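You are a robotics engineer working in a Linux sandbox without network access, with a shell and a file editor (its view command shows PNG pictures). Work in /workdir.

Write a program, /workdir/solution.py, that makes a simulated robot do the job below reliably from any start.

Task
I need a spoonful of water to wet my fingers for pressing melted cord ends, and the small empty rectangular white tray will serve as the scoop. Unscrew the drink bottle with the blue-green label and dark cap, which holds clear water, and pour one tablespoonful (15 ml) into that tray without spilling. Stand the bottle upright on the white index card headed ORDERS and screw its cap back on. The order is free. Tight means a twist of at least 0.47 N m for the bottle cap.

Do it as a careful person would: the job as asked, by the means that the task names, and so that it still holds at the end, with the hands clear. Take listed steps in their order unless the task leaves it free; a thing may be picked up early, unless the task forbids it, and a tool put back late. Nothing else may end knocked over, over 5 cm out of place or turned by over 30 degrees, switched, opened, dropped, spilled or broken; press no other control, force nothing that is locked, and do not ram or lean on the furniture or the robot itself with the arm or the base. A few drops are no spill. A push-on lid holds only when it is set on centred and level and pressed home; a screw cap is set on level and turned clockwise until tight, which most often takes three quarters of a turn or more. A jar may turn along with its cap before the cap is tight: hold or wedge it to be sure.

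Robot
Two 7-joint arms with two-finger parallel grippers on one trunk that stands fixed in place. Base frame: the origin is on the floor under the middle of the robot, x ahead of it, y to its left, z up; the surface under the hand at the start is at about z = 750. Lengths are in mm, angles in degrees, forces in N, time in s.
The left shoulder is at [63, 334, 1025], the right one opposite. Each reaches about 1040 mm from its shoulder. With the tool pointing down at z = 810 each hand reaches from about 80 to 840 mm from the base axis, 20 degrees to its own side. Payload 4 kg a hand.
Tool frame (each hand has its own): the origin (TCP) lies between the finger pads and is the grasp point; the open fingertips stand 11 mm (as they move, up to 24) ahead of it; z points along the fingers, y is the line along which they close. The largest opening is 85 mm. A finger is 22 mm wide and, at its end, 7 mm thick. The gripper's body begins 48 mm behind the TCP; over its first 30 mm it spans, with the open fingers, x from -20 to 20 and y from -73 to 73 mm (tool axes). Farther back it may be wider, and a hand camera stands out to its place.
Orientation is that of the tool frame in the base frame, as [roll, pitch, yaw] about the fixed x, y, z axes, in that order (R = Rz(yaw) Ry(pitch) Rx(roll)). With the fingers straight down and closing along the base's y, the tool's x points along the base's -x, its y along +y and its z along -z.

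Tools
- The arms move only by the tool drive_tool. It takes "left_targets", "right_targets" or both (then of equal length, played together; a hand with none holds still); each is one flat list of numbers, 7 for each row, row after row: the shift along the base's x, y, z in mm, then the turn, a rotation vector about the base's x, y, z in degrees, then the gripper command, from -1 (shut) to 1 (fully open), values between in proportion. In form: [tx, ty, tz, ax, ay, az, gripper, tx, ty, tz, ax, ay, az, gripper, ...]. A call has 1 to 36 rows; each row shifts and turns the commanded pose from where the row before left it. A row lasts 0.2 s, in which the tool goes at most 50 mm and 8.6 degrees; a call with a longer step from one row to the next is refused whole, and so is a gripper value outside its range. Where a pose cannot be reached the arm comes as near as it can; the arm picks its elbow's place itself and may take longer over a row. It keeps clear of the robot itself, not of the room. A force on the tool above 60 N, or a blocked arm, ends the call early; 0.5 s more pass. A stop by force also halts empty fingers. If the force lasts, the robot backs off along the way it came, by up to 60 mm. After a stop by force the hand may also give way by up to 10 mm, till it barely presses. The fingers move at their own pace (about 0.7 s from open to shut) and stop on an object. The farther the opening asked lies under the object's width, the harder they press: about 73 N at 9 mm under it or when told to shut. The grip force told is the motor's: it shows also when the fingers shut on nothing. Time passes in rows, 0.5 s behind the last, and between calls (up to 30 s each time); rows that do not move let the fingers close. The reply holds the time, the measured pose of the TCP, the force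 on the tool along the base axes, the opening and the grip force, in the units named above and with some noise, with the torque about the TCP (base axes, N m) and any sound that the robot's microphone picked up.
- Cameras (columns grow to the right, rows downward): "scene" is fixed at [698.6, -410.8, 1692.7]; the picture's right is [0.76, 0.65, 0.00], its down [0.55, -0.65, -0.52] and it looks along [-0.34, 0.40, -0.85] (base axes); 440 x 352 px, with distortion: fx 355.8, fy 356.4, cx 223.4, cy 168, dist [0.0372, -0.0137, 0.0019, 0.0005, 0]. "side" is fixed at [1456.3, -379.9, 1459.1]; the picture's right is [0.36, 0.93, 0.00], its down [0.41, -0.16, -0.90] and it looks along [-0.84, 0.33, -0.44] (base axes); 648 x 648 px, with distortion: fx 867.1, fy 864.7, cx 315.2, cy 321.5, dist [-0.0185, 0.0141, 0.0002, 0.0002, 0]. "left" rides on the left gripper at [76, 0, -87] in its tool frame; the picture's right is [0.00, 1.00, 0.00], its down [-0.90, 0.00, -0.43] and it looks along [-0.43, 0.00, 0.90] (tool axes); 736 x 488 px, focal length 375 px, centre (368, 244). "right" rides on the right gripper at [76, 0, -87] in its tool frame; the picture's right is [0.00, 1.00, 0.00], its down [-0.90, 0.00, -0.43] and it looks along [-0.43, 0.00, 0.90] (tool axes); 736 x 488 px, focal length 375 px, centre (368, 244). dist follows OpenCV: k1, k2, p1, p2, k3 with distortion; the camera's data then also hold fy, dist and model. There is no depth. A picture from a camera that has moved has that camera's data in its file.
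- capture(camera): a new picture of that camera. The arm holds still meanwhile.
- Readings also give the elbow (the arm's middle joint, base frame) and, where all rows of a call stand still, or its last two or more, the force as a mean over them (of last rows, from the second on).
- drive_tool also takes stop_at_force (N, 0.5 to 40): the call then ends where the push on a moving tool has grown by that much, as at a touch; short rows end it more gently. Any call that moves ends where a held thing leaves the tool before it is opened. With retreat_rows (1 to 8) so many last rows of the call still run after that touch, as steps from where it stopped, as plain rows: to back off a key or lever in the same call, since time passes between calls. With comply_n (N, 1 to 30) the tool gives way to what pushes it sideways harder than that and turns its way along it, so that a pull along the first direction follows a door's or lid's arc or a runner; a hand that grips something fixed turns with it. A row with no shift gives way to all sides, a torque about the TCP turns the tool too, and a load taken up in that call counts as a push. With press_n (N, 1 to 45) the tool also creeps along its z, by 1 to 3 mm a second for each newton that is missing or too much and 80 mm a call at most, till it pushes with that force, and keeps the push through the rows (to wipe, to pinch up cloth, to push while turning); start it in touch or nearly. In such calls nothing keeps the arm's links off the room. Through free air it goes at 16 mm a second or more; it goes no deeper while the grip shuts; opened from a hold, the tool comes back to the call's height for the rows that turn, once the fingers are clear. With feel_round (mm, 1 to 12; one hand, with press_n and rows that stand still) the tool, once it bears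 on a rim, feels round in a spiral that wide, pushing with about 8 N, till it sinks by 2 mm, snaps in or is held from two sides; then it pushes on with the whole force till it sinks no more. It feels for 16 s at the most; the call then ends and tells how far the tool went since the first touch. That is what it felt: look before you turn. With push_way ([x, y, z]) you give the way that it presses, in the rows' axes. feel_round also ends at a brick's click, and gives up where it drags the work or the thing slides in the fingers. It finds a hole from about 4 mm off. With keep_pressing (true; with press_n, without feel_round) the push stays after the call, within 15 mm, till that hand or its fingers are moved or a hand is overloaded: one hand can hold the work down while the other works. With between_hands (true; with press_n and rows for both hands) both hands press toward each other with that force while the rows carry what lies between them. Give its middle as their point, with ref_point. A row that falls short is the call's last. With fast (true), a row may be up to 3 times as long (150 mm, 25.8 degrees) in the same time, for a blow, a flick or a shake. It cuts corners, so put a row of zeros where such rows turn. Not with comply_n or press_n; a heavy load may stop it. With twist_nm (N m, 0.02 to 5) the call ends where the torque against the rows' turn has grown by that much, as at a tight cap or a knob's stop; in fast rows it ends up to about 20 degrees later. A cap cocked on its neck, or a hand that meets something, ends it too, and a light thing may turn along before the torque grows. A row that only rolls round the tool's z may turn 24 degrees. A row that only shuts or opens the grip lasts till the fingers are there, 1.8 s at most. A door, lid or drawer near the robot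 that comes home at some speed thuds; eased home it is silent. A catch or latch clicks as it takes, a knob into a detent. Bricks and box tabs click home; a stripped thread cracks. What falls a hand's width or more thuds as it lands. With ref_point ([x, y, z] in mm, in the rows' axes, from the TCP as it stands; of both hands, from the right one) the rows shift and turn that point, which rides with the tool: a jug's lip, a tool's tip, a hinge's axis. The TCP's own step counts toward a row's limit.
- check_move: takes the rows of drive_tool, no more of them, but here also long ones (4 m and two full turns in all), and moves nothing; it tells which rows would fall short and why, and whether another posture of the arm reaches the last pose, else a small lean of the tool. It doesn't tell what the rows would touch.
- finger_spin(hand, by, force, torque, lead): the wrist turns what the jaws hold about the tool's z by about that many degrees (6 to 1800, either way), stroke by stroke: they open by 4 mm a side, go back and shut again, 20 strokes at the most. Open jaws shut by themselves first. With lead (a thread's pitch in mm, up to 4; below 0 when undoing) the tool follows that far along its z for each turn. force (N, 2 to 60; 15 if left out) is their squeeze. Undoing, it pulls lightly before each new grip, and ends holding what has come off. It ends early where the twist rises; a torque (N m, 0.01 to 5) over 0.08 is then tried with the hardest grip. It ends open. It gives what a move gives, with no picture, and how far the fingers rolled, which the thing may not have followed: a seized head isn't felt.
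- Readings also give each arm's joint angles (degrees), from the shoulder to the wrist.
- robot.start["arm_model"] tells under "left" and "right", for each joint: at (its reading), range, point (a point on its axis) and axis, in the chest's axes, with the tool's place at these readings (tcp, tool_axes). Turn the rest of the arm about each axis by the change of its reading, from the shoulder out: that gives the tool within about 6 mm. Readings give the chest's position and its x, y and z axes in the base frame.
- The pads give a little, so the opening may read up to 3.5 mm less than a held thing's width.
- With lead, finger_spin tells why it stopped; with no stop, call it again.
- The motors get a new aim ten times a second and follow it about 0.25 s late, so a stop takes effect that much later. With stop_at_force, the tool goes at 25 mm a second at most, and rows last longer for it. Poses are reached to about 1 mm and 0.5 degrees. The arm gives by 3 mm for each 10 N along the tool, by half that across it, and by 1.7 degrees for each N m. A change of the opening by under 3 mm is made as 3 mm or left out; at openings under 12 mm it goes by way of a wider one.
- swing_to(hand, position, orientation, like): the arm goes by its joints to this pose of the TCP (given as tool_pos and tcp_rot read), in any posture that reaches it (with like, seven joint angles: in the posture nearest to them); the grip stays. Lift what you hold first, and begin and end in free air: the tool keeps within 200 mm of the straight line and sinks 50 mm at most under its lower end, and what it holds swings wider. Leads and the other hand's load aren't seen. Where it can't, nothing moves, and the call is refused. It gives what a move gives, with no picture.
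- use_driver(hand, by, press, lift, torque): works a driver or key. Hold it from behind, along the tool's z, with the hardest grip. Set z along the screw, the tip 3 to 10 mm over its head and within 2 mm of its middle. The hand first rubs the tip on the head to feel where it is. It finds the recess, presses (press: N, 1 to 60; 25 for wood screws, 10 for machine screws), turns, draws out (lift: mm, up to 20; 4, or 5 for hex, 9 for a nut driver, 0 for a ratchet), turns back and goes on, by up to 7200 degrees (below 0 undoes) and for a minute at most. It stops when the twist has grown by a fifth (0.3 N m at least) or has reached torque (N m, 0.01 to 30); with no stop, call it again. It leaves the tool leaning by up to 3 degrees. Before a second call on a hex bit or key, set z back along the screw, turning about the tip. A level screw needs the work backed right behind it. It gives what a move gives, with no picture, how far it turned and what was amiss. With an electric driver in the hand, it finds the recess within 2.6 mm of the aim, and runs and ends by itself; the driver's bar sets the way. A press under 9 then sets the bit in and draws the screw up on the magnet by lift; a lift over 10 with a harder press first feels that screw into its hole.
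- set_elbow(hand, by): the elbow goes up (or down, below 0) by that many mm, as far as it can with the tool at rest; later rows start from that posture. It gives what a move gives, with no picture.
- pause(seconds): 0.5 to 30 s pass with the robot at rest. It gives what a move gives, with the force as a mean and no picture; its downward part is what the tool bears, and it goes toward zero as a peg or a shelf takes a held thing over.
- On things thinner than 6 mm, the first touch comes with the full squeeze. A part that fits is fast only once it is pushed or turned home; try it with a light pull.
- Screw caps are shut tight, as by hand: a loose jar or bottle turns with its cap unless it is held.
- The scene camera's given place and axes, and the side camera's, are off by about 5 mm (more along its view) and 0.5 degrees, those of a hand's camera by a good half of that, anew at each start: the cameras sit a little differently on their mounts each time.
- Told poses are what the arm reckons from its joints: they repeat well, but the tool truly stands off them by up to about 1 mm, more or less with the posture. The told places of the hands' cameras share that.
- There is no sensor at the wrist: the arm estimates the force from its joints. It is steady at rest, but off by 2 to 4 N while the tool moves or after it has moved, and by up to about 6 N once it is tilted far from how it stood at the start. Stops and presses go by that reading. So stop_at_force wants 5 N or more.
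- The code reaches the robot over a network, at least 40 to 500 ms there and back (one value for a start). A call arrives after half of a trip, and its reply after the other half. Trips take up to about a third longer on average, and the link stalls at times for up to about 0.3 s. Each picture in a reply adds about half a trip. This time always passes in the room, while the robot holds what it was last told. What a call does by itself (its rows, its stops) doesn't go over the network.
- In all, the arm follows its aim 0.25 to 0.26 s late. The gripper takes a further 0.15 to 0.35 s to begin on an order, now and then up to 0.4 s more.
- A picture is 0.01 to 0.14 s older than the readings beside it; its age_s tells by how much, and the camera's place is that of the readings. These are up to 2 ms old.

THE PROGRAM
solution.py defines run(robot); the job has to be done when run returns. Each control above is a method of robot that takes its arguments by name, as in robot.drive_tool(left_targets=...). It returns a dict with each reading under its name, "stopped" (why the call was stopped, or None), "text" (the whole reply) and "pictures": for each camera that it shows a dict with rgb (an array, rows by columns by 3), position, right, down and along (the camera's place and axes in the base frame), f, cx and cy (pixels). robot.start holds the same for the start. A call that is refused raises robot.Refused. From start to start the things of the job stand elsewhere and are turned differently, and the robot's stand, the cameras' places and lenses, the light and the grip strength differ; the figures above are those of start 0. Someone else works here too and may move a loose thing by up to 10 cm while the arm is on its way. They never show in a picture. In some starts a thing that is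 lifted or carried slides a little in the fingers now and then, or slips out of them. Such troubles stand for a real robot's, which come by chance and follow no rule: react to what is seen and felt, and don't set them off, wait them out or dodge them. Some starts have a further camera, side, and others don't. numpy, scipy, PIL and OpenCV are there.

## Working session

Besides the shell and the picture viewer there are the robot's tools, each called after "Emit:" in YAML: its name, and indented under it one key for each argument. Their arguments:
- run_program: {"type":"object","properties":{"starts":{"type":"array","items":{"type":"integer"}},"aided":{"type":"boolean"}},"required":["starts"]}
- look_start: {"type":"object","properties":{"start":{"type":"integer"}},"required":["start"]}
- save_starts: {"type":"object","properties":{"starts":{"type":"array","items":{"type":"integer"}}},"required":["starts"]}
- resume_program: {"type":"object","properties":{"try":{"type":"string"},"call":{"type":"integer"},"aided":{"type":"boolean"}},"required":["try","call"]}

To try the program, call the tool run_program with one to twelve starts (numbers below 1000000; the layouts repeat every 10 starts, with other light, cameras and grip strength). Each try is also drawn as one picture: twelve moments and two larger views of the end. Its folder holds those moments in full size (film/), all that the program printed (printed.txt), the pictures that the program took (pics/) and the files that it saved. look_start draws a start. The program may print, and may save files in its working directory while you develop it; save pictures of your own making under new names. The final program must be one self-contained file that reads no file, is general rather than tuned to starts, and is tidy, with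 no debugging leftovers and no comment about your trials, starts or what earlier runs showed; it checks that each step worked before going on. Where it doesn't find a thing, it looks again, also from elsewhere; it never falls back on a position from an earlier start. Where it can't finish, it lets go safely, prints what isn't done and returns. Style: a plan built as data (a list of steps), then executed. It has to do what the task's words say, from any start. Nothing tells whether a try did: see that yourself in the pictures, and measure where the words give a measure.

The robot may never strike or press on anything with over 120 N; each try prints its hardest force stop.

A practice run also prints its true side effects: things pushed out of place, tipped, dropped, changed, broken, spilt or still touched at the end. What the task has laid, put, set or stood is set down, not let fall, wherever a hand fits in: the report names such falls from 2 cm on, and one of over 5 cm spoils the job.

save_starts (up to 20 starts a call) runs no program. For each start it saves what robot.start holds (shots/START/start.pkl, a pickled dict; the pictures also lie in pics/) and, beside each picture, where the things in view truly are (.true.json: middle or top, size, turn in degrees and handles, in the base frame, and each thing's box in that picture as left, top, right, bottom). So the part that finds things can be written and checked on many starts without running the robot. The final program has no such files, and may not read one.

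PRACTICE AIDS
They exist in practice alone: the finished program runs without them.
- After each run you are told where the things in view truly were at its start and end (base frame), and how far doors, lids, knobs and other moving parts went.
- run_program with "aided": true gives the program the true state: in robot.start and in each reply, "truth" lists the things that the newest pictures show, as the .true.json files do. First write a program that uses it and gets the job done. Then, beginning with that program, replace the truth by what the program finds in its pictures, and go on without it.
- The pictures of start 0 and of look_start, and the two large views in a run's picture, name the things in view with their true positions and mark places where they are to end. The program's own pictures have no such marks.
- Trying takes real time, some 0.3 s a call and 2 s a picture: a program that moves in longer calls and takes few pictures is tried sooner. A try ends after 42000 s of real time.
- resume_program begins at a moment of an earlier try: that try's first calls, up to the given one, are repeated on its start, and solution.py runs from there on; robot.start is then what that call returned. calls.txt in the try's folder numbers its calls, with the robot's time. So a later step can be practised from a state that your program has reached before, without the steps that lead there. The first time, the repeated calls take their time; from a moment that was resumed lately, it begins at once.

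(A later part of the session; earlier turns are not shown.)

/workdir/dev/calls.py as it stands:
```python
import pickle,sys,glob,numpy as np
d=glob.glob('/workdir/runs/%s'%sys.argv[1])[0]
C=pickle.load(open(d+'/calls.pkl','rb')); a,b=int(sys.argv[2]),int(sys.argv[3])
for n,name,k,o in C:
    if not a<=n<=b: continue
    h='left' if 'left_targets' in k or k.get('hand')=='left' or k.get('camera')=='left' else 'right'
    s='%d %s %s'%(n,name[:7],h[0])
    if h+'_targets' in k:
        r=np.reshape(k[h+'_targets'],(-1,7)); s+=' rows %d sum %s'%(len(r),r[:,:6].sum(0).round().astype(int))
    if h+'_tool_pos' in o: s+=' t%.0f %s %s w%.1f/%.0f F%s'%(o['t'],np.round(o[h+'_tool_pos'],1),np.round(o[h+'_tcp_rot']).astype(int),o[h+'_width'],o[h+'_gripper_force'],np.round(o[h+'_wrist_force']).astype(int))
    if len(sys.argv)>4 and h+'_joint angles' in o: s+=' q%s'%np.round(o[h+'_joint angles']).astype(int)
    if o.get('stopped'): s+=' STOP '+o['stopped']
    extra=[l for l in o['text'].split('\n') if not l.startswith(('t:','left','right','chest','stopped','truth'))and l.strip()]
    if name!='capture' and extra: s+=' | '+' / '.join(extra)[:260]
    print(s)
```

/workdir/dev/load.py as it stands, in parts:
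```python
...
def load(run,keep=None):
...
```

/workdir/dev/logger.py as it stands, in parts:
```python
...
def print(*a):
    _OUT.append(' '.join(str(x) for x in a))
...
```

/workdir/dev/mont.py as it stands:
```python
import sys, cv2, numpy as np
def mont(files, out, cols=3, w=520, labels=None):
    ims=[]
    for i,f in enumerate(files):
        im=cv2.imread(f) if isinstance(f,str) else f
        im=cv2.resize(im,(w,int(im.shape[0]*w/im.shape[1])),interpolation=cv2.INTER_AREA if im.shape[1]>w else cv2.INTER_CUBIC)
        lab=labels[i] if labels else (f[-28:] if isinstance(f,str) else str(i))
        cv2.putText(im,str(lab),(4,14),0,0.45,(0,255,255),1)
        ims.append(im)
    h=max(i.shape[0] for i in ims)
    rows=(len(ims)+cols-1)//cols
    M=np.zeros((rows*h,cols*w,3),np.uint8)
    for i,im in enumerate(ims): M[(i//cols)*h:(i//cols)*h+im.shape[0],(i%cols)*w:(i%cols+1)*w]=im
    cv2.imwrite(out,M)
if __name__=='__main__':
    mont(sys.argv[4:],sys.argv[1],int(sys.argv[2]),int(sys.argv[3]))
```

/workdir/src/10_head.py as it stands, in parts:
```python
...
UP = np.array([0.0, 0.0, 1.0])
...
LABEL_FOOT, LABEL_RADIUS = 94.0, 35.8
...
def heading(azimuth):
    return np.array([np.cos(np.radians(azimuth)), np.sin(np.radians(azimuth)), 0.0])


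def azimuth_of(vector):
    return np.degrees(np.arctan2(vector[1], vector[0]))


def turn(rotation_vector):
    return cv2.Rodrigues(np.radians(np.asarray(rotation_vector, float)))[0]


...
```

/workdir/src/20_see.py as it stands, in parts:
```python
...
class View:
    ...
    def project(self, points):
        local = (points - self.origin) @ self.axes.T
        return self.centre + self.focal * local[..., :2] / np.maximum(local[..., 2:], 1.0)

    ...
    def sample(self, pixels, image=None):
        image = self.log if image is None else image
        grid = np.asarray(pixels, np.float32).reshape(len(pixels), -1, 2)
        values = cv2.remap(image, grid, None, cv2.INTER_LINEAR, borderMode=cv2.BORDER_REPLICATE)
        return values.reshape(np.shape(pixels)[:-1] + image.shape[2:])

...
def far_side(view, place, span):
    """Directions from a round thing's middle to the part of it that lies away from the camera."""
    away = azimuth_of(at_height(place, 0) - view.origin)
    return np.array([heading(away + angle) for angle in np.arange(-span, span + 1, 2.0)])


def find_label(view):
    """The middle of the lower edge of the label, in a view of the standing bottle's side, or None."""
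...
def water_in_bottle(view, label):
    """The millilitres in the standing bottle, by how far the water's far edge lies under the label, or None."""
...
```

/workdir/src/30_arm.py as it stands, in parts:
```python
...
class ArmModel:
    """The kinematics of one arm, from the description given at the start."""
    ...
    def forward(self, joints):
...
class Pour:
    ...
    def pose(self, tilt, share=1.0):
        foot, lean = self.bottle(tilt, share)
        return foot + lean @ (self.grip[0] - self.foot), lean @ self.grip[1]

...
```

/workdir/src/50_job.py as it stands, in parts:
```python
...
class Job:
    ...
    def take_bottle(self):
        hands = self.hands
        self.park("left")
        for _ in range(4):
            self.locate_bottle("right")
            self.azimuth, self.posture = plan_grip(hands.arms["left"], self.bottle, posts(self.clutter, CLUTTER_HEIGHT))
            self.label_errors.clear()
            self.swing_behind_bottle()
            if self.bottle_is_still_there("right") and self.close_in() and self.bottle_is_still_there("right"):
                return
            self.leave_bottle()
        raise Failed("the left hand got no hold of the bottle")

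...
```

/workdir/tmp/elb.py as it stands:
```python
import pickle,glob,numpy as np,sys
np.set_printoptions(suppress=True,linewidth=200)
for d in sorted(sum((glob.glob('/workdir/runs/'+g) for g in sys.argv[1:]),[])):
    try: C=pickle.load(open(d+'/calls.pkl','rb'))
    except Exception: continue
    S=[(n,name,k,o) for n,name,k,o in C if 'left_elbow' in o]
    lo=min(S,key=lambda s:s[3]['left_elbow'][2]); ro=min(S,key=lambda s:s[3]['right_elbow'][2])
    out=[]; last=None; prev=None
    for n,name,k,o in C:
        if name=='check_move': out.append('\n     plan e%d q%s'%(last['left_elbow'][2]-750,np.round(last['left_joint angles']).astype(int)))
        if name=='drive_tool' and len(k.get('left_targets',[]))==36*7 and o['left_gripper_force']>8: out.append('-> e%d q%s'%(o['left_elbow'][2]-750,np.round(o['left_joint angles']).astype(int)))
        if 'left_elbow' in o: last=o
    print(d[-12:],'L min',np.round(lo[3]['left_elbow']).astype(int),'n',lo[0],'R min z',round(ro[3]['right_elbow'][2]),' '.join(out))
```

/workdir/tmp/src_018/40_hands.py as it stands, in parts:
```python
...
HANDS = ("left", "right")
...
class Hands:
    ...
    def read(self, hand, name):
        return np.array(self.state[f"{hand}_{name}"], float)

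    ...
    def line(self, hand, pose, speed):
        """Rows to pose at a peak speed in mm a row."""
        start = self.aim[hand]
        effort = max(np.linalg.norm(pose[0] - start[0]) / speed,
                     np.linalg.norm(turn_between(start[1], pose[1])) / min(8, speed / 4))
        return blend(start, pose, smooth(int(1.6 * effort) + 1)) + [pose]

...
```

View /workdir/tmp/pv.png

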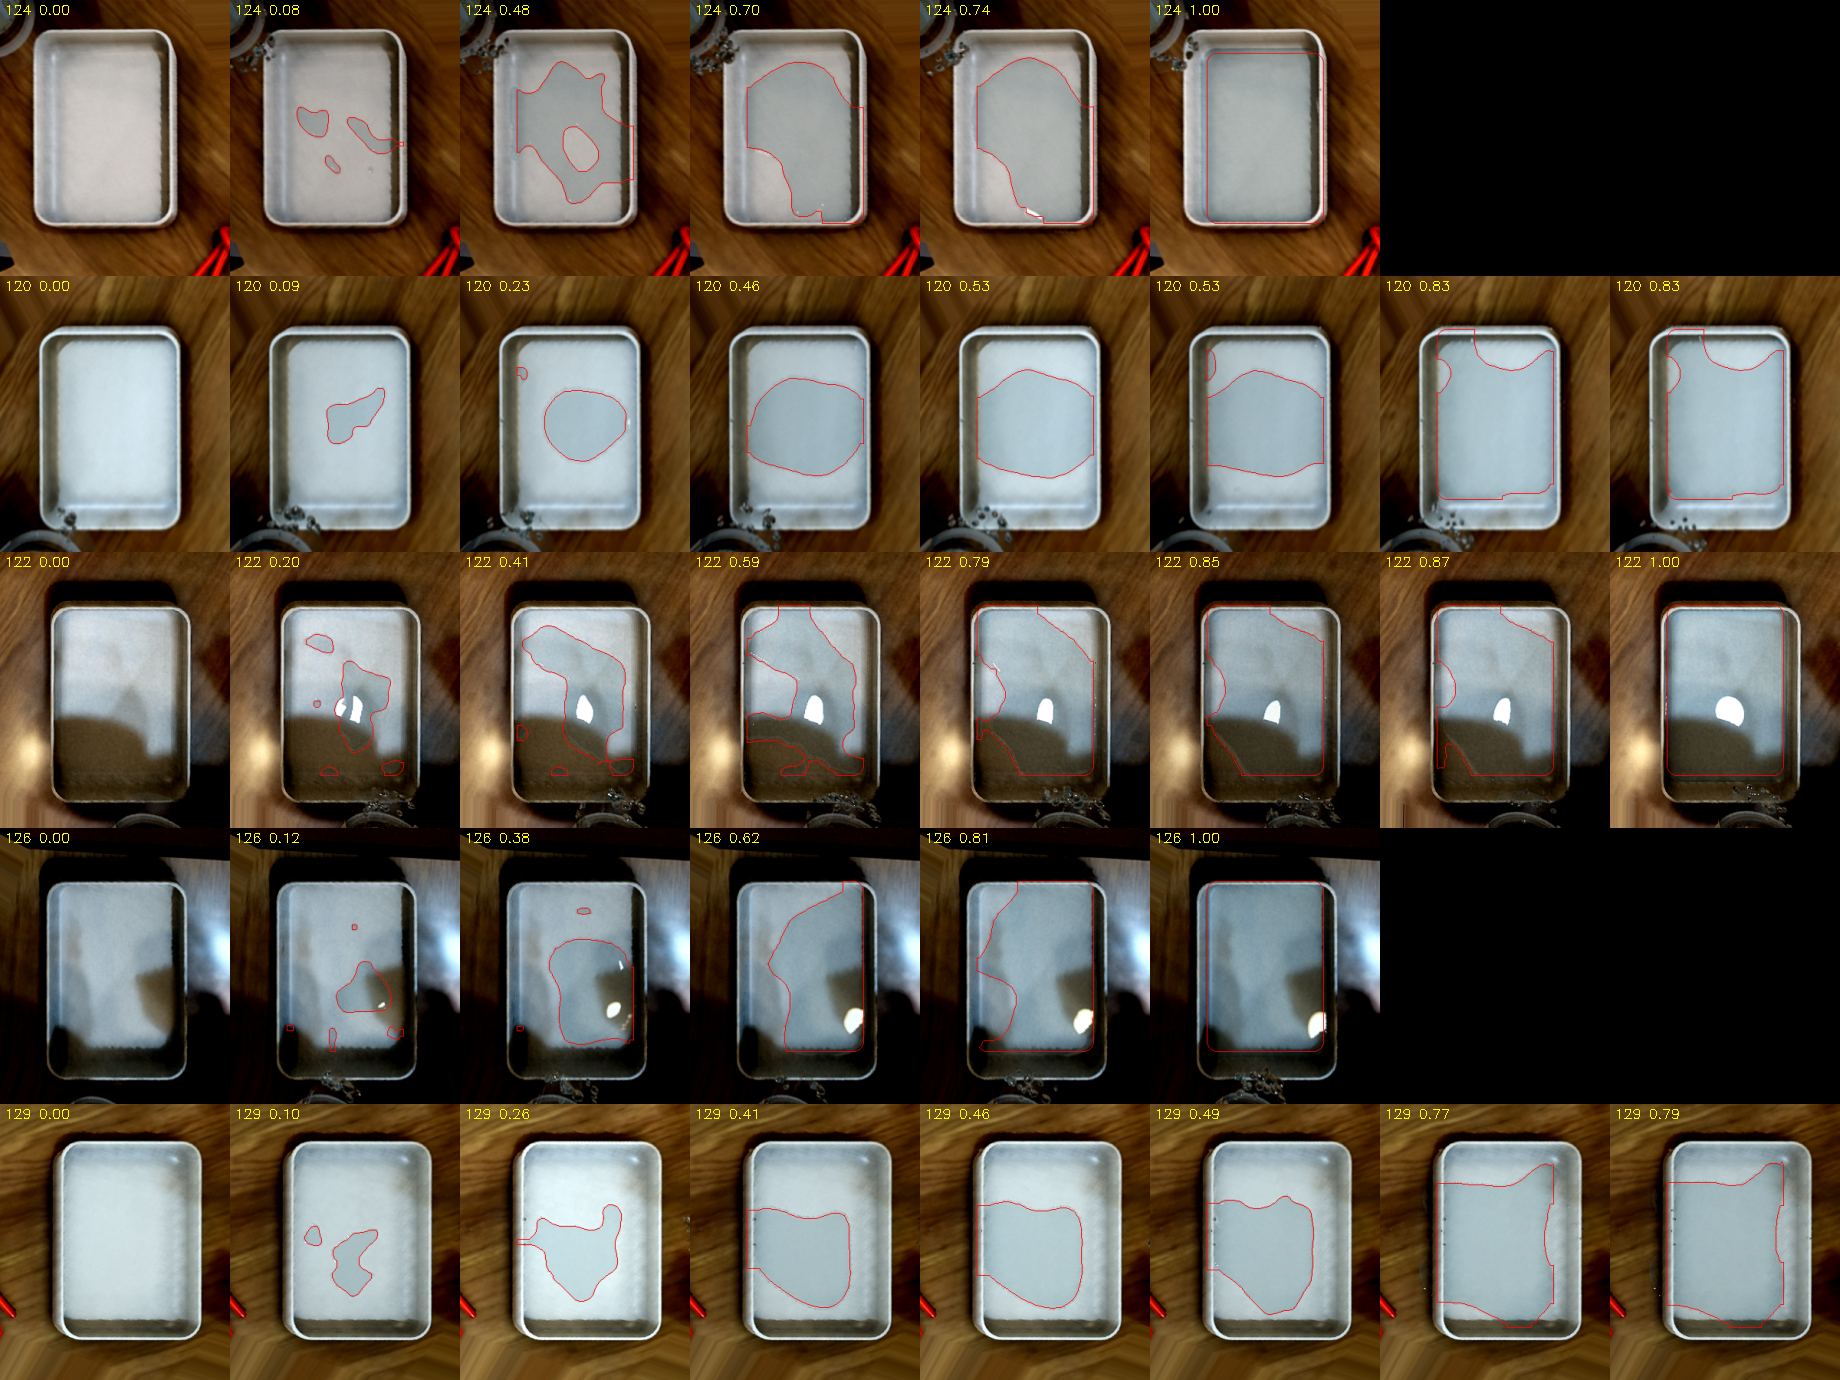

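```bash
cd /workdir; cat > tmp/rd2.py <<'E'
import glob,re,numpy as np,pickle
R=[]
for d in sorted(glob.glob('/workdir/runs/01[1-9]_*')+glob.glob('/workdir/runs/02*')):
    try: T=open(d+'/out.txt').read().split('\n')
    except Exception: continue
    w=None; first=None; g0=0; sips=[]; slid=False
    for l in T:
        if l.startswith('water ['):
            w=np.nanmedian([float(x) for x in l[7:-1].split()])
        if l.startswith('unscrew'): first=w
        if l.startswith('  sip'): sips.append([float(l.split()[1]),np.nan])
        if l.startswith('  saw') and sips: sips[-1][1]=float(l.split()[1])
        if l.startswith('GAUGE'):
            g=float(l.split()[1]); st='steady True' in l
            if sips: R.append(dict(run=d[-12:],fill=first,g0=g0,g=g,st=st,sips=np.array(sips)))
            g0=g; sips=[]
pickle.dump(R,open('/workdir/tmp/rd2.pkl','wb'))
if __name__=='__main__':
  for r in sorted([r for r in R if r['g0']<1.5 and r['st'] and r['run'][:3]>='015'],key=lambda r:r['fill']):
    s=r['sips'][-1,1]; ml=11*s+8*s**3
    print(r['run'],'fill %.0f'%r['fill'],'gauge %.1f'%r['g'],'puddle %.1f'%ml,'d %+.1f'%(r['g']-ml),' '.join('%.2f:%.2f'%(a-(89.9-0.047*(r['fill']-189)),b) for a,b in r['sips']))
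E
python3 tmp/rd2.py
```

```text
019_start129 fill 155 gauge 6.9 puddle 5.8 d +1.1 0.24:0.10 0.76:0.26 1.19:0.41 1.08:0.46
018_start114 fill 156 gauge 11.0 puddle 9.1 d +1.9 0.45:0.08 1.08:0.38 1.30:0.64
018_start115 fill 161 gauge 15.2 puddle 16.3 d -1.1 0.29:0.22 0.68:0.48 0.83:0.69 0.75:0.77 0.65:0.92
018_start112 fill 161 gauge 13.9 puddle 13.7 d +0.2 0.33:0.29 0.57:0.42 0.83:0.58 0.94:0.81 0.39:0.82 0.28:0.83
017_start104 fill 165 gauge 14.6 puddle 19.0 d -4.4 0.25:0.14 0.72:0.36 1.01:0.67 0.98:0.73 0.96:0.79 0.60:1.00
017_start108 fill 166 gauge 13.8 puddle 14.0 d -0.2 0.30:0.10 0.84:0.37 1.11:0.63 1.14:0.83 0.50:0.84
017_start100 fill 170 gauge 13.3 puddle 9.8 d +3.5 0.24:0.02 0.88:0.30 1.25:0.46 1.47:0.63 0.83:0.67
018_start110 fill 179 gauge 9.7 puddle 7.6 d +2.1 0.39:0.13 0.90:0.34 1.20:0.44 0.88:0.56
019_start128 fill 179 gauge 9.8 puddle 10.7 d -0.9 0.25:0.13 0.72:0.21 1.23:0.53 1.03:0.71
019_start125 fill 181 gauge 13.1 puddle 11.4 d +1.7 0.24:0.13 0.71:0.32 1.05:0.58 1.19:0.74
019_start121 fill 181 gauge 9.7 puddle 7.9 d +1.8 0.47:0.10 1.07:0.35 1.31:0.58
019_start123 fill 183 gauge 11.3 puddle 11.6 d -0.3 0.33:0.09 0.89:0.32 1.20:0.60 0.92:0.75
019_start120 fill 185 gauge 8.9 puddle 7.0 d +1.9 0.24:0.09 0.79:0.23 1.26:0.46 0.94:0.53
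017_start103 fill 189 gauge 13.2 puddle 14.0 d -0.8 0.24:0.21 0.63:0.44 0.83:0.60 0.95:0.82 0.58:0.84 0.24:0.84
017_start106 fill 190 gauge 14.1 puddle 14.3 d -0.2 0.24:0.19 0.64:0.21 1.19:0.53 1.31:0.68 1.25:0.85
017_start107 fill 194 gauge 14.9 puddle 18.7 d -3.8 0.25:0.12 0.74:0.37 1.01:0.59 1.16:0.80 0.90:0.99
019_start122 fill 196 gauge 12.3 puddle 14.3 d -2.0 0.24:0.20 0.64:0.41 0.87:0.59 1.03:0.79 0.89:0.85
017_start109 fill 196 gauge 12.6 puddle 13.4 d -0.8 0.24:0.24 0.60:0.43 0.81:0.65 0.86:0.81 0.61:0.82
017_start105 fill 204 gauge 13.7 puddle 13.4 d +0.3 0.24:0.12 0.73:0.47 0.90:0.69 0.85:0.82 0.60:0.82
019_start127 fill 204 gauge 13.1 puddle 11.1 d +2.0 0.24:0.07 0.82:0.36 1.11:0.63 1.11:0.73
019_start126 fill 206 gauge 16.9 puddle 19.0 d -2.1 0.24:0.12 0.73:0.38 1.00:0.62 1.10:0.81 0.44:1.00
018_start116 fill 207 gauge 10.9 puddle 8.9 d +2.0 0.24:0.05 0.85:0.23 1.33:0.56 0.66:0.63
017_start102 fill 211 gauge 17.2 puddle 14.3 d +2.9 0.24:0.02 0.88:0.29 1.24:0.55 1.38:0.85
018_start111 fill 212 gauge 12.5 puddle 7.9 d +4.6 0.29:0.02 0.96:0.24 1.41:0.58
017_start101 fill 216 gauge 20.7 puddle 19.0 d +1.7 0.25:0.04 0.88:0.31 1.22:0.67 1.16:0.61 1.19:0.83 0.69:1.00
019_start124 fill 216 gauge 20.3 puddle 19.0 d +1.3 0.24:0.08 0.79:0.48 0.95:0.70 0.84:0.74 0.90:1.00
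```

```bash
cd /workdir; python3 dev/calls.py 019_start121 222 246 q | cut -c1-260; echo; python3 - <<'E'
import pickle,numpy as np
C=pickle.load(open('runs/019_start121/calls.pkl','rb'))
for n,name,k,o in C[-52:]:
    T=[t for t in o.get('truth',[]) if t['name']=='sports drink bottle' and t['centre'][0]<800]
    print(n,name[:7],k.get('camera',''),o.get('t'),o.get('left_tool_pos'),o.get('left_width'),o.get('left_gripper_force'),T and (T[0]['centre'],T[0].get('tilt'),T[0].get('yaw')),o.get('stopped') or '')
E
```

```text
222 capture l
223 drive_t l rows 4 sum [  8 -36   0   0   0   0] t437 [498.1 165.2 829.9] [178 -82 -78] w84.9/0 F[ 1 -1 -1] q[-47  78 -40 108 126 -47 -21] | hardest press of base, trunk or arm so far: 69 N / stops so far: 1
224 capture l
225 drive_t l rows 3 sum [  5 -28   0   0   0   0] t438 [502.7 136.2 829.9] [178 -82 -78] w84.9/0 F[0 0 0] q[-45  80 -43 108 124 -42 -20] | hardest press of base, trunk or arm so far: 69 N / stops so far: 1
226 capture l
227 drive_t l rows 4 sum [  8 -43   0   0   0   0] t440 [510.6  92.8 830.3] [178 -82 -78] w84.9/0 F[0 0 0] q[-41  82 -47 109 119 -37 -16] | hardest press of base, trunk or arm so far: 69 N / stops so far: 1
228 capture l
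229 drive_t l rows 2 sum [0 0 0 0 0 0] t441 [510.6  93.  830.3] [178 -82 -78] w84.9/0 F[0 0 0] q[-41  82 -47 109 119 -37 -16] | hardest press of base, trunk or arm so far: 69 N / stops so far: 1
230 drive_t l rows 3 sum [0 0 0 0 0 0] t442 [511.   92.3 830.6] [-179  -82  -81] w84.9/0 F[ 0 -1 -1] q[-41  82 -47 109 118 -36 -15] | hardest press of base, trunk or arm so far: 69 N / stops so far: 1
231 drive_t l rows 3 sum [0 0 0 0 0 0] t443 [511.1  92.6 828.9] [180 -82 -80] w84.9/0 F[ 0 -1  0] q[-41  83 -47 109 119 -37 -15] | hardest press of base, trunk or arm so far: 69 N / stops so far: 1
232 drive_t l rows 3 sum [0 0 1 0 0 0] t444 [511.1  92.4 829.9] [180 -82 -80] w84.9/0 F[ 0 -1  0] q[-41  83 -47 109 119 -37 -15] | hardest press of base, trunk or arm so far: 69 N / stops so far: 1
233 drive_t l rows 9 sum [  9 -54   0   0   0   0] t447 [519.9  38.5 830.5] [179 -82 -79] w84.9/0 F[ 1  0 -2] q[-36  86 -52 108 113 -30 -12] | hardest press of base, trunk or arm so far: 69 N / stops so far: 1
234 drive_t l rows 3 sum [1 0 0 0 0 0] t448 [521.1  38.3 830.3] [179 -82 -79] w84.9/0 F[ 1 -1 -2] q[-36  86 -52 108 113 -30 -12] | hardest press of base, trunk or arm so far: 69 N / stops so far: 1
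235 drive_t l rows 3 sum [0 0 0 0 0 0] t449 [520.7  38.6 829.8] [-178  -82  -82] w84.9/0 F[ 1  0 -2] q[-36  87 -53 108 112 -29 -10] | hardest press of base, trunk or arm so far: 69 N / stops so far: 1
236 drive_t l rows 3 sum [0 0 0 0 0 0] t450 [520.8  38.6 829.9] [-178  -82  -82] w84.9/0 F[ 1  0 -2] q[-36  87 -53 108 112 -29 -10] | hardest press of base, trunk or arm so far: 69 N / stops so far: 1
237 drive_t l rows 4 sum [0 0 0 0 0 0] t452 [520.7  38.6 829.8] [179 -82 -79] w68.5/3 F[ 0  0 -1] q[-36  87 -52 108 112 -29 -11] | hardest press of base, trunk or arm so far: 69 N / stops so far: 1
238 drive_t l rows 4 sum [0 0 0 0 0 0] t454 [520.5  38.7 830.3] [-180  -82  -80] w64.5/27 F[ 0 -1  0] q[-36  86 -52 108 112 -29 -10] | hardest press of base, trunk or arm so far: 69 N / stops so far: 1
239 capture r
240 check_m l rows 13 sum [ -61 -119   -7   27  -91   -2] | every row is in reach
241 capture l
242 drive_t l rows 6 sum [ 0  0 31  0  0  0] t457 [520.7  38.7 860.7] [-180  -82  -80] w64.5/26 F[ 0 -2 -2] q[-37  83 -54 110 111 -29 -12] | hardest press of base, trunk or arm so far: 69 N / stops so far: 1
243 drive_t l rows 36 sum [ -58 -118  -36   24  -81   -2] t462 [474.5 -56.7 851. ] [-102  -24 -155] w64.5/27 F[-1 -1 -2] q[-31 120 -90 124 152  34  30] STOP stopped in row 25 (left hand): the arm was blocked (upper arm on something outside); the commanded pose
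244 drive_t l rows 22 sum [ 46  95   9 -19  62   1] t467 [519.4  38.5 860.7] [-179  -82  -81] w64.5/26 F[ 0  0 -1] q[-37  83 -55 110 111 -28 -12] | the left upper arm leant on something, up to 53 N / hardest press of base, trunk or arm so far: 69 N / stops so 
245 drive_t l rows 4 sum [  0   0 -16   0   0   0] t468 [519.5  38.7 844.7] [-179  -82  -80] w64.5/26 F[ 1 -1 -4] q[-37  85 -54 109 111 -28 -11] | hardest press of base, trunk or arm so far: 69 N / stops so far: 2
246 drive_t l rows 19 sum [  0   0 -28   0   0   0] t470 [519.7  38.6 840.9] [-179  -82  -81] w64.5/27 F[1 0 0] q[-37  85 -53 109 112 -29 -11] STOP stopped in row 6 (left hand): the force on the tool changed by as much as was asked; the commanded pose now lies

359 capture left None None None None ([522.0, 29.0, 852.0], 0, -66.0) 
360 drive_t  693.5 [459.2, 70.8, 1052.4] 85.2 0.1 ([522.0, 29.0, 852.0], 0, -66.0) 
361 capture left None None None None ([522.0, 29.0, 852.0], 0, -66.0) 
362 drive_t  695.4 [520.4, 29.9, 998.9] 62.3 0.1 ([522.0, 29.0, 852.0], 0, -66.0) 
363 capture left None None None None ([522.0, 29.0, 852.0], 0, -66.0) 
364 drive_t  697.8 [522.5, 27.8, 961.0] 62.3 0.3 ([522.0, 29.0, 852.0], 0, -66.0) 
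365 drive_t  698.9 [523.3, 28.5, 960.9] 62.3 0.1 ([522.0, 29.0, 852.0], 0, -66.0) 
366 drive_t  700.1 [523.3, 27.8, 961.0] 62.3 0.1 ([522.0, 29.0, 852.0], 0, -66.0) 
367 drive_t  701.2 [523.4, 27.7, 961.1] 62.3 0.1 ([522.0, 29.0, 852.0], 0, -66.0) 
368 drive_t  703.4 [523.4, 27.8, 961.2] 40.3 42.3 ([522.0, 29.0, 852.0], 0, -66.0) 
369 drive_t  704.6 [523.1, 28.3, 973.1] 40.3 42.8 ([521.0, 29.0, 864.0], 0, -66.0) 
370 drive_t  712.3 [450.9, 342.2, 972.9] 40.3 42.8 ([449.0, 342.0, 864.0], 0, -31.0) 
371 drive_t  713.3 [450.9, 342.2, 973.4] 40.3 43.7 ([449.0, 342.0, 864.0], 0, -31.0) 
372 drive_t  715.9 [451.2, 342.8, 963.6] 40.3 42.8 ([449.0, 342.0, 854.0], 0, -31.0) stopped in row 10 (left hand): the force on the tool changed by as much as was asked; the commanded pose now lies on the row's line, as far along as the tool got
373 drive_t  717.6 [451.2, 342.8, 963.8] 62.3 0.0 ([449.0, 318.0, 857.0], 9, -31.0) 
374 drive_t  719.6 [451.0, 342.8, 1050.4] 62.3 0.1 ([449.0, 302.0, 854.0], 0, -31.0) 
375 drive_t  720.6 [447.8, 341.8, 1073.1] 62.3 0.0 ([449.0, 302.0, 854.0], 0, -31.0) 
376 capture left None None None None ([449.0, 302.0, 854.0], 0, -31.0) 
377 drive_t  722.2 [410.9, 341.6, 1072.9] 62.3 0.1 ([449.0, 302.0, 854.0], 0, -31.0) 
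378 capture left None None None None ([449.0, 302.0, 854.0], 0, -31.0) 
379 drive_t  724.2 [448.7, 301.7, 998.0] 62.3 0.0 ([449.0, 302.0, 854.0], 0, -31.0) 
380 capture left None None None None ([449.0, 302.0, 854.0], 0, -31.0) 
381 drive_t  726.5 [448.0, 301.7, 959.8] 62.3 0.0 ([449.0, 302.0, 854.0], 0, -31.0) 
382 drive_t  727.7 [447.9, 301.8, 961.0] 62.3 0.1 ([449.0, 302.0, 854.0], 0, -31.0) 
383 drive_t  729.9 [448.3, 302.0, 961.0] 40.9 58.5 ([449.0, 302.0, 854.0], 0, -31.0) 
384 drive_t  731.0 [447.9, 301.9, 972.1] 40.9 57.9 ([449.0, 302.0, 865.0], 0, -31.0) 
385 drive_t  732.8 [451.5, 342.8, 972.7] 41.2 60.4 ([453.0, 340.0, 862.0], 2, -25.0) 
386 drive_t  735.0 [451.9, 342.4, 965.5] 41.2 59.7 ([453.0, 340.0, 855.0], 2, -25.0) stopped in row 8 (left hand): the force on the tool changed by as much as was asked; the commanded pose now lies on the row's line, as far along as the tool got
387 drive_t  736.9 [451.9, 342.3, 965.6] 62.3 0.3 ([453.0, 316.0, 858.0], 10, -24.0) 
388 drive_t  738.9 [450.8, 342.6, 1050.3] 62.3 0.1 ([453.0, 302.0, 854.0], 0, -24.0) 
389 drive_t  739.9 [447.7, 342.6, 1072.4] 62.3 0.0 ([453.0, 302.0, 854.0], 0, -24.0) 
390 capture left None None None None ([453.0, 302.0, 854.0], 0, -24.0) 
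391 drive_t  741.5 [412.1, 341.2, 1072.1] 62.3 0.1 ([453.0, 302.0, 854.0], 0, -24.0) 
392 capture left None None None None ([453.0, 302.0, 854.0], 0, -24.0) 
393 drive_t  743.5 [452.6, 302.3, 998.0] 62.3 0.1 ([453.0, 302.0, 854.0], 0, -24.0) 
394 capture left None None None None ([453.0, 302.0, 854.0], 0, -24.0) 
395 drive_t  745.8 [452.7, 301.9, 960.4] 62.3 0.1 ([453.0, 302.0, 854.0], 0, -24.0) 
396 drive_t  747.0 [452.4, 302.8, 960.2] 62.3 0.1 ([453.0, 302.0, 854.0], 0, -24.0) 
397 drive_t  748.1 [451.9, 303.0, 961.1] 62.3 0.1 ([453.0, 302.0, 854.0], 0, -24.0) 
398 drive_t  749.3 [452.1, 302.2, 961.4] 62.3 0.1 ([453.0, 302.0, 854.0], 0, -24.0) 
399 drive_t  751.3 [451.5, 302.2, 961.2] 40.9 42.6 ([453.0, 302.0, 854.0], 0, -24.0) 
400 drive_t  752.4 [452.2, 302.3, 972.3] 40.9 42.6 ([454.0, 303.0, 865.0], 0, -24.0) 
401 drive_t  754.2 [452.5, 342.3, 972.5] 40.9 42.9 ([454.0, 343.0, 865.0], 0, -18.0) 
402 drive_t  757.0 [452.0, 342.0, 961.4] 40.9 42.4 ([454.0, 342.0, 854.0], 0, -18.0) stopped in row 11 (left hand): the force on the tool changed by as much as was asked; the commanded pose now lies on the row's line, as far along as the tool got
403 drive_t  758.9 [452.1, 342.0, 961.4] 62.3 0.2 ([454.0, 342.0, 854.0], 0, -18.0) 
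404 drive_t  760.9 [451.9, 342.0, 1050.0] 62.3 0.0 ([454.0, 342.0, 854.0], 0, -18.0) 
405 drive_t  761.9 [447.6, 341.7, 1072.8] 62.3 0.0 ([454.0, 342.0, 854.0], 0, -18.0) 
406 capture left None None None None ([454.0, 342.0, 854.0], 0, -18.0) 
407 drive_t  763.5 [411.7, 341.3, 1072.3] 62.3 0.1 ([454.0, 342.0, 854.0], 0, -18.0) 
408 capture left None None None None ([454.0, 342.0, 854.0], 0, -18.0) 
409 drive_t  764.7 [411.9, 341.3, 1072.2] 62.3 0.0 ([454.0, 342.0, 854.0], 0, -18.0) 
410 drive_t  766.2 [420.4, 431.2, 1130.1] 62.3 0.0 ([454.0, 342.0, 854.0], 0, -18.0) 
```

```bash
cd /workdir; cat > tmp/press.py <<'E'
import pickle,glob,sys,re
for d in sorted(sum((glob.glob('/workdir/runs/'+g) for g in sys.argv[1:]),[])):
    try: C=pickle.load(open(d+'/calls.pkl','rb'))
    except Exception: continue
    hit=[(n,l) for n,_,_,o in C for l in o['text'].split('\n') if 'leant' in l or 'blocked' in l]
    hp=[l for n,_,_,o in C for l in o['text'].split('\n') if 'hardest press' in l]
    if hit or hp: print(d[-12:],hp[-1:] ,[(n,l[:90]) for n,l in hit[:3]])
E
python3 tmp/press.py '01[1-9]_*'; python3 tmp/elb.py '019_start12[1390]' | cut -c1-200; cat runs/019_start121/printed.txt | head; tail -3 runs/019_start121/calls.txt
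```

```text
019_start121 ['hardest press of base, trunk or arm so far: 69 N'] [(215, 'the left upper arm leant on something, up to 70 N'), (215, 'stopped in row 25 (left hand): the arm was blocked (upper arm on something outside); the c'), (216, 'the left upper arm leant on something, up to 54 N')]
019_start120 L min [ 465  253 1108] n 165 R min z 1322 
     plan e417 q[  3  70 -19 105  72 -64   0] -> e364 q[ 13  78 -38 103  70 -46 -75] 
     plan e416 q[  3  70 -20 105  71 -62   1] -> e363 q[ 12  78 -39 102  72 -44 -76] 
     plan e414 q[  2  71 -22 104  71 -61   1] -> e361 q[ 12  79 -40 102  72 -42 -76] 
     plan e412 q[  2  71 -22 104  72 -60   1] -> e359 q[ 12  79 -40 102  72 -42 -76] -> e676 q[  6  17 -10 100   3  63  -9]
019_start121 L min [367 529 817] n 243 R min z 1303 
     plan e335 q[-35  82 -46 108 108 -36  -8] -> e368 q[ -4  78 -34 125  47 -65 121] 
     plan e324 q[-36  84 -49 108 110 -34 -10] -> e364 q[ -4  78 -34 124  47 -64 122] 
     plan e318 q[-36  85 -51 108 113 -31 -12] -> e366 q[ -3  78 -34 125  45 -65 122] 
     plan e315 q[-36  85 -51 108 112 -31 -11] -> e364 q[ -4  78 -34 125  46 -65 122] 
     plan e316 q[-36  85 -50 108 112 -32 -11] -> e363 q[ -4  78 -34 125  46 -65 122] 
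     plan e312 q[-36  86 -51 108 113 -31 -12] -> e67 q[-31 120 -90 124 151  34  31] 
     plan e305 q[-36  86 -52 108 112 -29 -10] -> e66 q[-31 120 -90 124 152  34  30] 
     plan e303 q[-36  87 -53 108 112 -29 -10] -> e67 q[-31 120 -90 124 151  33  31] 
     plan e303 q[-35  87 -53 108 111 -29 -10] -> e366 q[ -4  78 -34 125  46 -64 122] -> e680 q[ -4  16  -2 102   0  62   0]
019_start123 L min [ 441  500 1080] n 230 R min z 1335 
     plan e351 q[-23  80 -43 103 112 -41 -14] -> e362 q[ 15  79 -40 101  50 -47 107] 
     plan e345 q[-23  81 -44 103 112 -40 -16] -> e357 q[ 15  79 -41 101  50 -46 108] 
     plan e342 q[-24  82 -45 103 112 -39 -15] -> e358 q[ 15  79 -40 101  50 -47 107] 
     plan e339 q[-24  82 -46 103 113 -38 -15] -> e356 q[ 15  79 -41 101  49 -47 109] 
     plan e337 q[-24  82 -47 104 112 -37 -14] -> e358 q[ 15  79 -40 101  48 -48 109] 
     plan e332 q[-23  83 -47 103 112 -37 -15] -> e354 q[ 14  80 -41 101  50 -46 108] -> e692 q[-14   8 -26 114   4  59  -4]
019_start129 L min [ 399  579 1050] n 80 R min z 1322 
     plan e302 q[-35  87 -52 113 101 -28   2] -> e382 q[ -5  76 -34 106 114 -50 -99] 
     plan e304 q[-35  87 -52 112 102 -29   1] -> e379 q[ -5  76 -34 106 114 -51 -98] 
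     plan e308 q[-34  86 -52 112 102 -29   0] -> e379 q[ -5  76 -34 105 114 -52 -99]
408 763.6 s capture
409 764.7 s drive_tool
410 766.2 s drive_tool
```

```bash
cd /workdir; cat > tmp/ik.py <<'E'
exec(open('/workdir/dev/load.py').read())
np.set_printoptions(suppress=True,linewidth=200,precision=0)
def getarm(run):
    L=pickle.load(open(glob.glob('/workdir/runs/'+run)[0]+'/log000.pkl','rb')); r=L[0]['read']
    return {h:ArmModel(r['arm_model'][h],np.array(r['chest position'])) for h in HANDS}
def dls(arm,pose,q,W=np.ones(7),scale=300,rounds=30,lam=1e-4,null=None):
    q=q.copy()
    for _ in range(rounds):
        p,ax,pts,dr=arm.forward(q)
        miss=np.append((pose[0]-p)/scale,cv2.Rodrigues(pose[1]@ax.T)[0])
        J=np.vstack([np.cross(dr,p-pts).T/scale,dr.T])*W
        inv=J.T@np.linalg.inv(J@J.T+lam*np.eye(6)); ch=W*(inv@miss); ch/=max(1,abs(ch).max()/0.2)
        q=np.clip(q+np.degrees(ch),arm.low,arm.high)
        if abs(ch).max()<1e-3: break
    return q
def paths(run,minrows=20):
    C=pickle.load(open(glob.glob('/workdir/runs/'+run)[0]+'/calls.pkl','rb')); last=None
    for n,name,k,o in C:
        if name=='drive_tool' and len(k.get('left_targets',[]))>=minrows*7 and o['left_gripper_force']>8 and o['left_width']>50:
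            yield n,np.array(last['left_joint angles']),np.reshape(k['left_targets'],(-1,7)),np.array(o['left_joint angles']),o
        if 'left_elbow' in o: last=o
def play(arm,q,rows,sub=2,**kw):
    p,ax=arm.forward(q)[:2]; Q=[q]
    for r in rows:
        for _ in range(sub):
            p=p+r[:3]/sub; ax=turn(r[3:6]/sub)@ax; q=dls(arm,(p,ax),q,**kw); Q.append(q)
    return np.array(Q)
if __name__=='__main__':
  for run in sys.argv[1:]:
    arm=getarm(run)['left']; print(run,arm.low,arm.high)
    for n,q0,rows,q1,o in paths(run):
        Q=play(arm,q0,rows); e=[arm.forward(q)[2][3][2]-750 for q in Q]
        print(n,len(rows),q0,'->',q1,'model',Q[-1],'min|q6| %.0f'%abs(Q[:,5]).min(),'min e %.0f'%min(e))
E
python3 tmp/ik.py 019_start121 019_start120 018_start113
```

```text
019_start121 [-175. -126. -175.    2. -175. -117. -175.] [175. 126. 175. 145. 175. 117. 175.]
66 36 [-35.  78. -48. 110. 107. -36. -10.] -> [ -4.  78. -34. 125.  47. -65. 121.] model [ -3.  78. -34. 125.  47. -65. 122.] min|q6| 24 min e 333
68 32 [ -4.  78. -34. 125.  47. -65. 121.] -> [-37.  80. -51. 110. 110. -33. -12.] model [-36.  79. -49. 110. 108. -35. -11.] min|q6| 23 min e 326
91 36 [-36.  80. -50. 110. 109. -34. -12.] -> [ -4.  78. -34. 124.  47. -64. 122.] model [ -4.  79. -35. 125.  47. -64. 122.] min|q6| 18 min e 301
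103 32 [ -4.  79. -35. 125.  46. -65. 123.] -> [-37.  82. -52. 110. 111. -31. -13.] model [-37.  82. -52. 110. 111. -31. -13.] min|q6| 13 min e 279
128 36 [-37.  81. -52. 110. 111. -31. -14.] -> [ -3.  78. -34. 125.  45. -65. 122.] model [ -4.  78. -35. 125.  45. -65. 123.] min|q6| 9 min e 262
130 32 [ -3.  78. -34. 125.  45. -65. 122.] -> [-37.  81. -53. 110. 112. -31. -15.] model [-37.  81. -52. 110. 112. -32. -15.] min|q6| 13 min e 282
154 36 [-37.  82. -53. 110. 111. -30. -13.] -> [ -4.  78. -34. 125.  46. -65. 122.] model [ -4.  79. -35. 125.  46. -64. 123.] min|q6| 7 min e 251
163 32 [ -4.  79. -34. 125.  46. -65. 123.] -> [-37.  82. -53. 110. 111. -30. -13.] model [-37.  82. -53. 110. 111. -30. -13.] min|q6| 11 min e 269
187 36 [-37.  82. -53. 110. 111. -31. -14.] -> [ -4.  78. -34. 125.  46. -65. 122.] model [ -4.  79. -35. 125.  46. -64. 123.] min|q6| 7 min e 250
193 32 [ -4.  78. -35. 125.  46. -65. 122.] -> [-38.  82. -54. 110. 112. -29. -14.] model [-37.  82. -54. 110. 111. -30. -14.] min|q6| 9 min e 260
215 36 [-37.  82. -53. 110. 112. -31. -14.] -> [-31. 120. -90. 124. 151.  34.  31.] model [ -4.  79. -35. 125.  46. -64. 123.] min|q6| 6 min e 242
216 22 [-31. 120. -90. 124. 151.  34.  31.] -> [-38.  82. -54. 110. 112. -30. -13.] model [-47. 115. -90. 110.  64.  25.  49.] min|q6| 3 min e 57
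243 36 [-37.  83. -54. 110. 111. -29. -12.] -> [-31. 120. -90. 124. 152.  34.  30.] model [ -5.  79. -35. 124.  46. -64. 124.] min|q6| 6 min e 241
244 22 [-31. 120. -90. 124. 152.  34.  30.] -> [-37.  83. -55. 110. 111. -28. -12.] model [-37.  83. -54. 110. 111. -29. -13.] min|q6| 1 min e 57
267 36 [-36.  84. -55. 109. 111. -29. -12.] -> [-31. 120. -90. 124. 151.  33.  31.] model [ -5.  79. -36. 124.  47. -62. 123.] min|q6| 5 min e 229
268 22 [-31. 120. -90. 124. 151.  33.  31.] -> [-37.  84. -55. 110. 110. -28. -11.] model [-36.  83. -54. 109. 110. -29. -12.] min|q6| 2 min e 58
291 36 [-36.  83. -55. 110. 110. -28. -12.] -> [ -4.  78. -34. 125.  46. -64. 122.] model [ -4.  78. -35. 125.  46. -64. 123.] min|q6| 8 min e 253
297 32 [ -4.  78. -35. 125.  46. -64. 123.] -> [-36.  84. -55. 109. 110. -28. -12.] model [-36.  83. -55. 109. 110. -28. -12.] min|q6| 8 min e 251
019_start120 [-175. -126. -175.    2. -175. -117. -175.] [175. 126. 175. 145. 175. 117. 175.]
68 36 [  2.  67. -20. 106.  72. -62.  -3.] -> [ 13.  78. -38. 103.  70. -46. -75.] model [ 13.  78. -38. 102.  71. -46. -76.] min|q6| 46 min e 364
70 32 [ 13.  78. -38. 103.  70. -46. -75.] -> [  2.  67. -20. 106.  73. -62.  -3.] model [  2.  67. -20. 106.  72. -63.  -2.] min|q6| 46 min e 365
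96 36 [  2.  66. -21. 107.  71. -61.  -1.] -> [ 12.  78. -39. 102.  72. -44. -76.] model [ 13.  78. -39. 102.  72. -44. -77.] min|q6| 44 min e 365
111 32 [ 12.  78. -40. 102.  72. -43. -76.] -> [  2.  66. -21. 107.  71. -61.  -1.] model [  2.  67. -21. 107.  71. -61.  -1.] min|q6| 43 min e 363
134 36 [  2.  67. -22. 106.  71. -60.  -2.] -> [ 12.  79. -40. 102.  72. -42. -76.] model [ 12.  79. -40. 102.  72. -43. -76.] min|q6| 43 min e 361
140 32 [ 12.  79. -41. 102.  72. -42. -76.] -> [  2.  67. -22. 106.  71. -60.  -1.] model [  1.  67. -23. 106.  71. -60.  -1.] min|q6| 42 min e 359
162 36 [  1.  67. -23. 106.  72. -59.  -1.] -> [ 12.  79. -40. 102.  72. -42. -76.] model [ 11.  79. -41. 102.  72. -42. -75.] min|q6| 42 min e 357
168 32 [ 12.  79. -41. 102.  72. -42. -76.] -> [  1.  67. -23. 106.  72. -60.  -2.] model [  1.  67. -23. 106.  72. -59.  -2.] min|q6| 42 min e 358
018_start113 [-175. -126. -175.    2. -175. -117. -175.] [175. 126. 175. 145. 175. 117. 175.]
83 36 [-24.  77. -46. 105. 111. -40. -17.] -> [ 79.  42.  23. 109.  23.  -0.  42.] model [ 78.  42.  22. 108.  25.   0.  41.] min|q6| 0 min e 373
85 32 [ 79.  42.  23. 109.  23.  -0.  42.] -> [-37. 115. -92. 105.  58.  29.  56.] model [-26.  80. -50. 106. 114. -36. -18.] min|q6| 0 min e 356
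```

```bash
cd /workdir; python3 - <<'E'
import pickle,numpy as np
R=pickle.load(open('tmp/rd2.pkl','rb'))
dump={'70':13,'71':16,'75':15,'77':15,'90':15,'91':14,'92':16,'94':23,'95':13,'99':14}
last={}
for r in R: last[r['run']]=r
for k,r in last.items():
    s=k.split('start')[1]
    print(k,'fill %.1f'%r['fill'],'gauge %.1f'%r['g'],'dump',dump.get(s,''))
E
grep -h "water\|GAUGE" runs/01[16]_start{7[0-9],9[0-9]}/out.txt 2>/dev/null | head -0; ls runs | tr '\n' ' '
```

```text
/011_start70 fill 183.4 gauge 12.0 dump 13
/011_start71 fill 176.1 gauge 14.4 dump 16
/011_start73 fill 192.0 gauge 15.7 dump 
/011_start75 fill 193.3 gauge 14.2 dump 15
/011_start76 fill 150.6 gauge 13.9 dump 
/011_start77 fill 175.7 gauge 13.9 dump 15
/015_start80 fill 191.2 gauge 14.2 dump 
/015_start81 fill 189.5 gauge 15.1 dump 
/015_start82 fill 161.1 gauge 14.5 dump 
/015_start83 fill 166.3 gauge 15.1 dump 
/015_start84 fill 174.7 gauge 13.6 dump 
/015_start85 fill 193.8 gauge 14.5 dump 
/015_start86 fill 178.9 gauge 14.3 dump 
/015_start88 fill 189.8 gauge 13.7 dump 
/015_start89 fill 175.6 gauge 15.7 dump 
/016_start90 fill 190.0 gauge 15.0 dump 15
/016_start91 fill 158.5 gauge 14.5 dump 14
/016_start92 fill 193.8 gauge 14.2 dump 16
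/016_start93 fill 212.7 gauge 14.2 dump 
/016_start94 fill 165.0 gauge 22.5 dump 23
/016_start95 fill 172.8 gauge 14.9 dump 13
/016_start97 fill 162.4 gauge 14.5 dump 
/016_start99 fill 185.3 gauge 14.4 dump 14
017_start100 fill 169.7 gauge 15.1 dump 
017_start101 fill 215.5 gauge 20.7 dump 
017_start102 fill 210.8 gauge 17.2 dump 
017_start103 fill 189.3 gauge 15.7 dump 
017_start104 fill 164.9 gauge 14.6 dump 
017_start105 fill 203.5 gauge 15.1 dump 
017_start106 fill 189.9 gauge 14.1 dump 
017_start107 fill 193.8 gauge 14.9 dump 
017_start108 fill 166.4 gauge 14.4 dump 
017_start109 fill 196.0 gauge 14.3 dump 
018_start110 fill 179.0 gauge 14.3 dump 
018_start111 fill 212.0 gauge 16.3 dump 
018_start112 fill 161.4 gauge 14.3 dump 
018_start114 fill 155.8 gauge 15.1 dump 
018_start115 fill 161.3 gauge 15.2 dump 
018_start116 fill 207.4 gauge 16.3 dump 
018_start117 fill 170.8 gauge 14.5 dump 
019_start120 fill 184.7 gauge 15.0 dump 
019_start121 fill 181.4 gauge 14.2 dump 
019_start122 fill 195.9 gauge 14.3 dump 
019_start123 fill 183.2 gauge 14.4 dump 
019_start124 fill 216.1 gauge 20.3 dump 
019_start125 fill 181.2 gauge 14.2 dump 
019_start126 fill 205.9 gauge 16.9 dump 
019_start127 fill 204.2 gauge 14.4 dump 
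019_start128 fill 179.2 gauge 13.9 dump 
019_start129 fill 155.4 gauge 14.4 dump 
002_start0 003_start0 004_start0 005_start0 006_start21 006_start22 006_start23 006_start24 006_start26 006_start27 007_start31 007_start36 007_start38 008_start40 008_start41 008_start43 008_start45 008_start46 009_start50 009_start51 009_start52 009_start53 009_start54 009_start55 009_start57 009_start58 009_start59 010_start60 010_start61 010_start62 010_start63 010_start64 010_start65 010_start66 010_start67 010_start68 010_start69 011_start70 011_start71 011_start73 011_start75 011_start76 011_start77 012_start51 012_start73 012_start77 013_start51 013_start77 014_start31 014_start57 014_start73 014_start77 015_start80 015_start81 015_start82 015_start83 015_start84 015_start85 015_start86 015_start87 015_start88 015_start89 016_start90 016_start91 016_start92 016_start93 016_start94 016_start95 016_start97 016_start99 017_start100 017_start101 017_start102 017_start103 017_start104 017_start105 017_start106 017_start107 017_start108 017_start109 018_start110 018_start111 018_start112 018_start113 018_start114 018_start115 018_start116 018_start117 019_start120 019_start121 019_start122 019_start123 019_start124 019_start125 019_start126 019_start127 019_start128 019_start129 
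```

```bash
cd /workdir; cat > tmp/gv.py <<'E'
import sys
exec(open('dev/load.py').read())
ims=[];labs=[]
for run in sys.argv[1:]:
    L=load(run,lambda p:p['tag']=='close_in' and p['cam']=='left')
    for p in [L[1],L[5]] if len(L)>5 else L[1:2]:
        v=p['v']; lab=find_label(v)
        if lab is None: continue
        w=water_in_bottle(v,lab)
        H=np.arange(62,34,-0.1); D=far_side(v,lab,60); D=np.array([heading(a) for a in np.linspace(azimuth_of(D[0]),azimuth_of(D[0])+120,420)])
        pts=lab+(H[:,None,None]-LABEL_FOOT)*UP+LABEL_RADIUS*D[None]
        im=v.sample(v.project(pts),v.rgb)[...,::-1]
        im=np.clip((im-np.percentile(im,1))*255/(np.percentile(im,99)-np.percentile(im,1)),0,255).astype(np.uint8).copy()
        for h in range(36,62,2): 
            y=int((62-h)*10); cv2.line(im,(0,y),(8,y),(0,255,255),1); cv2.putText(im,str(h),(10,y+4),0,0.35,(0,255,255),1)
        ims.append(im); labs.append('%s %.1f'%(run[-3:],w or 0))
mont(ims,'tmp/gv.png',4,420,labs)
E
python3 tmp/gv.py 019_start124 017_start101 017_start102 018_start111 019_start126 019_start127 019_start120 019_start129
```

```text
(no output)
```

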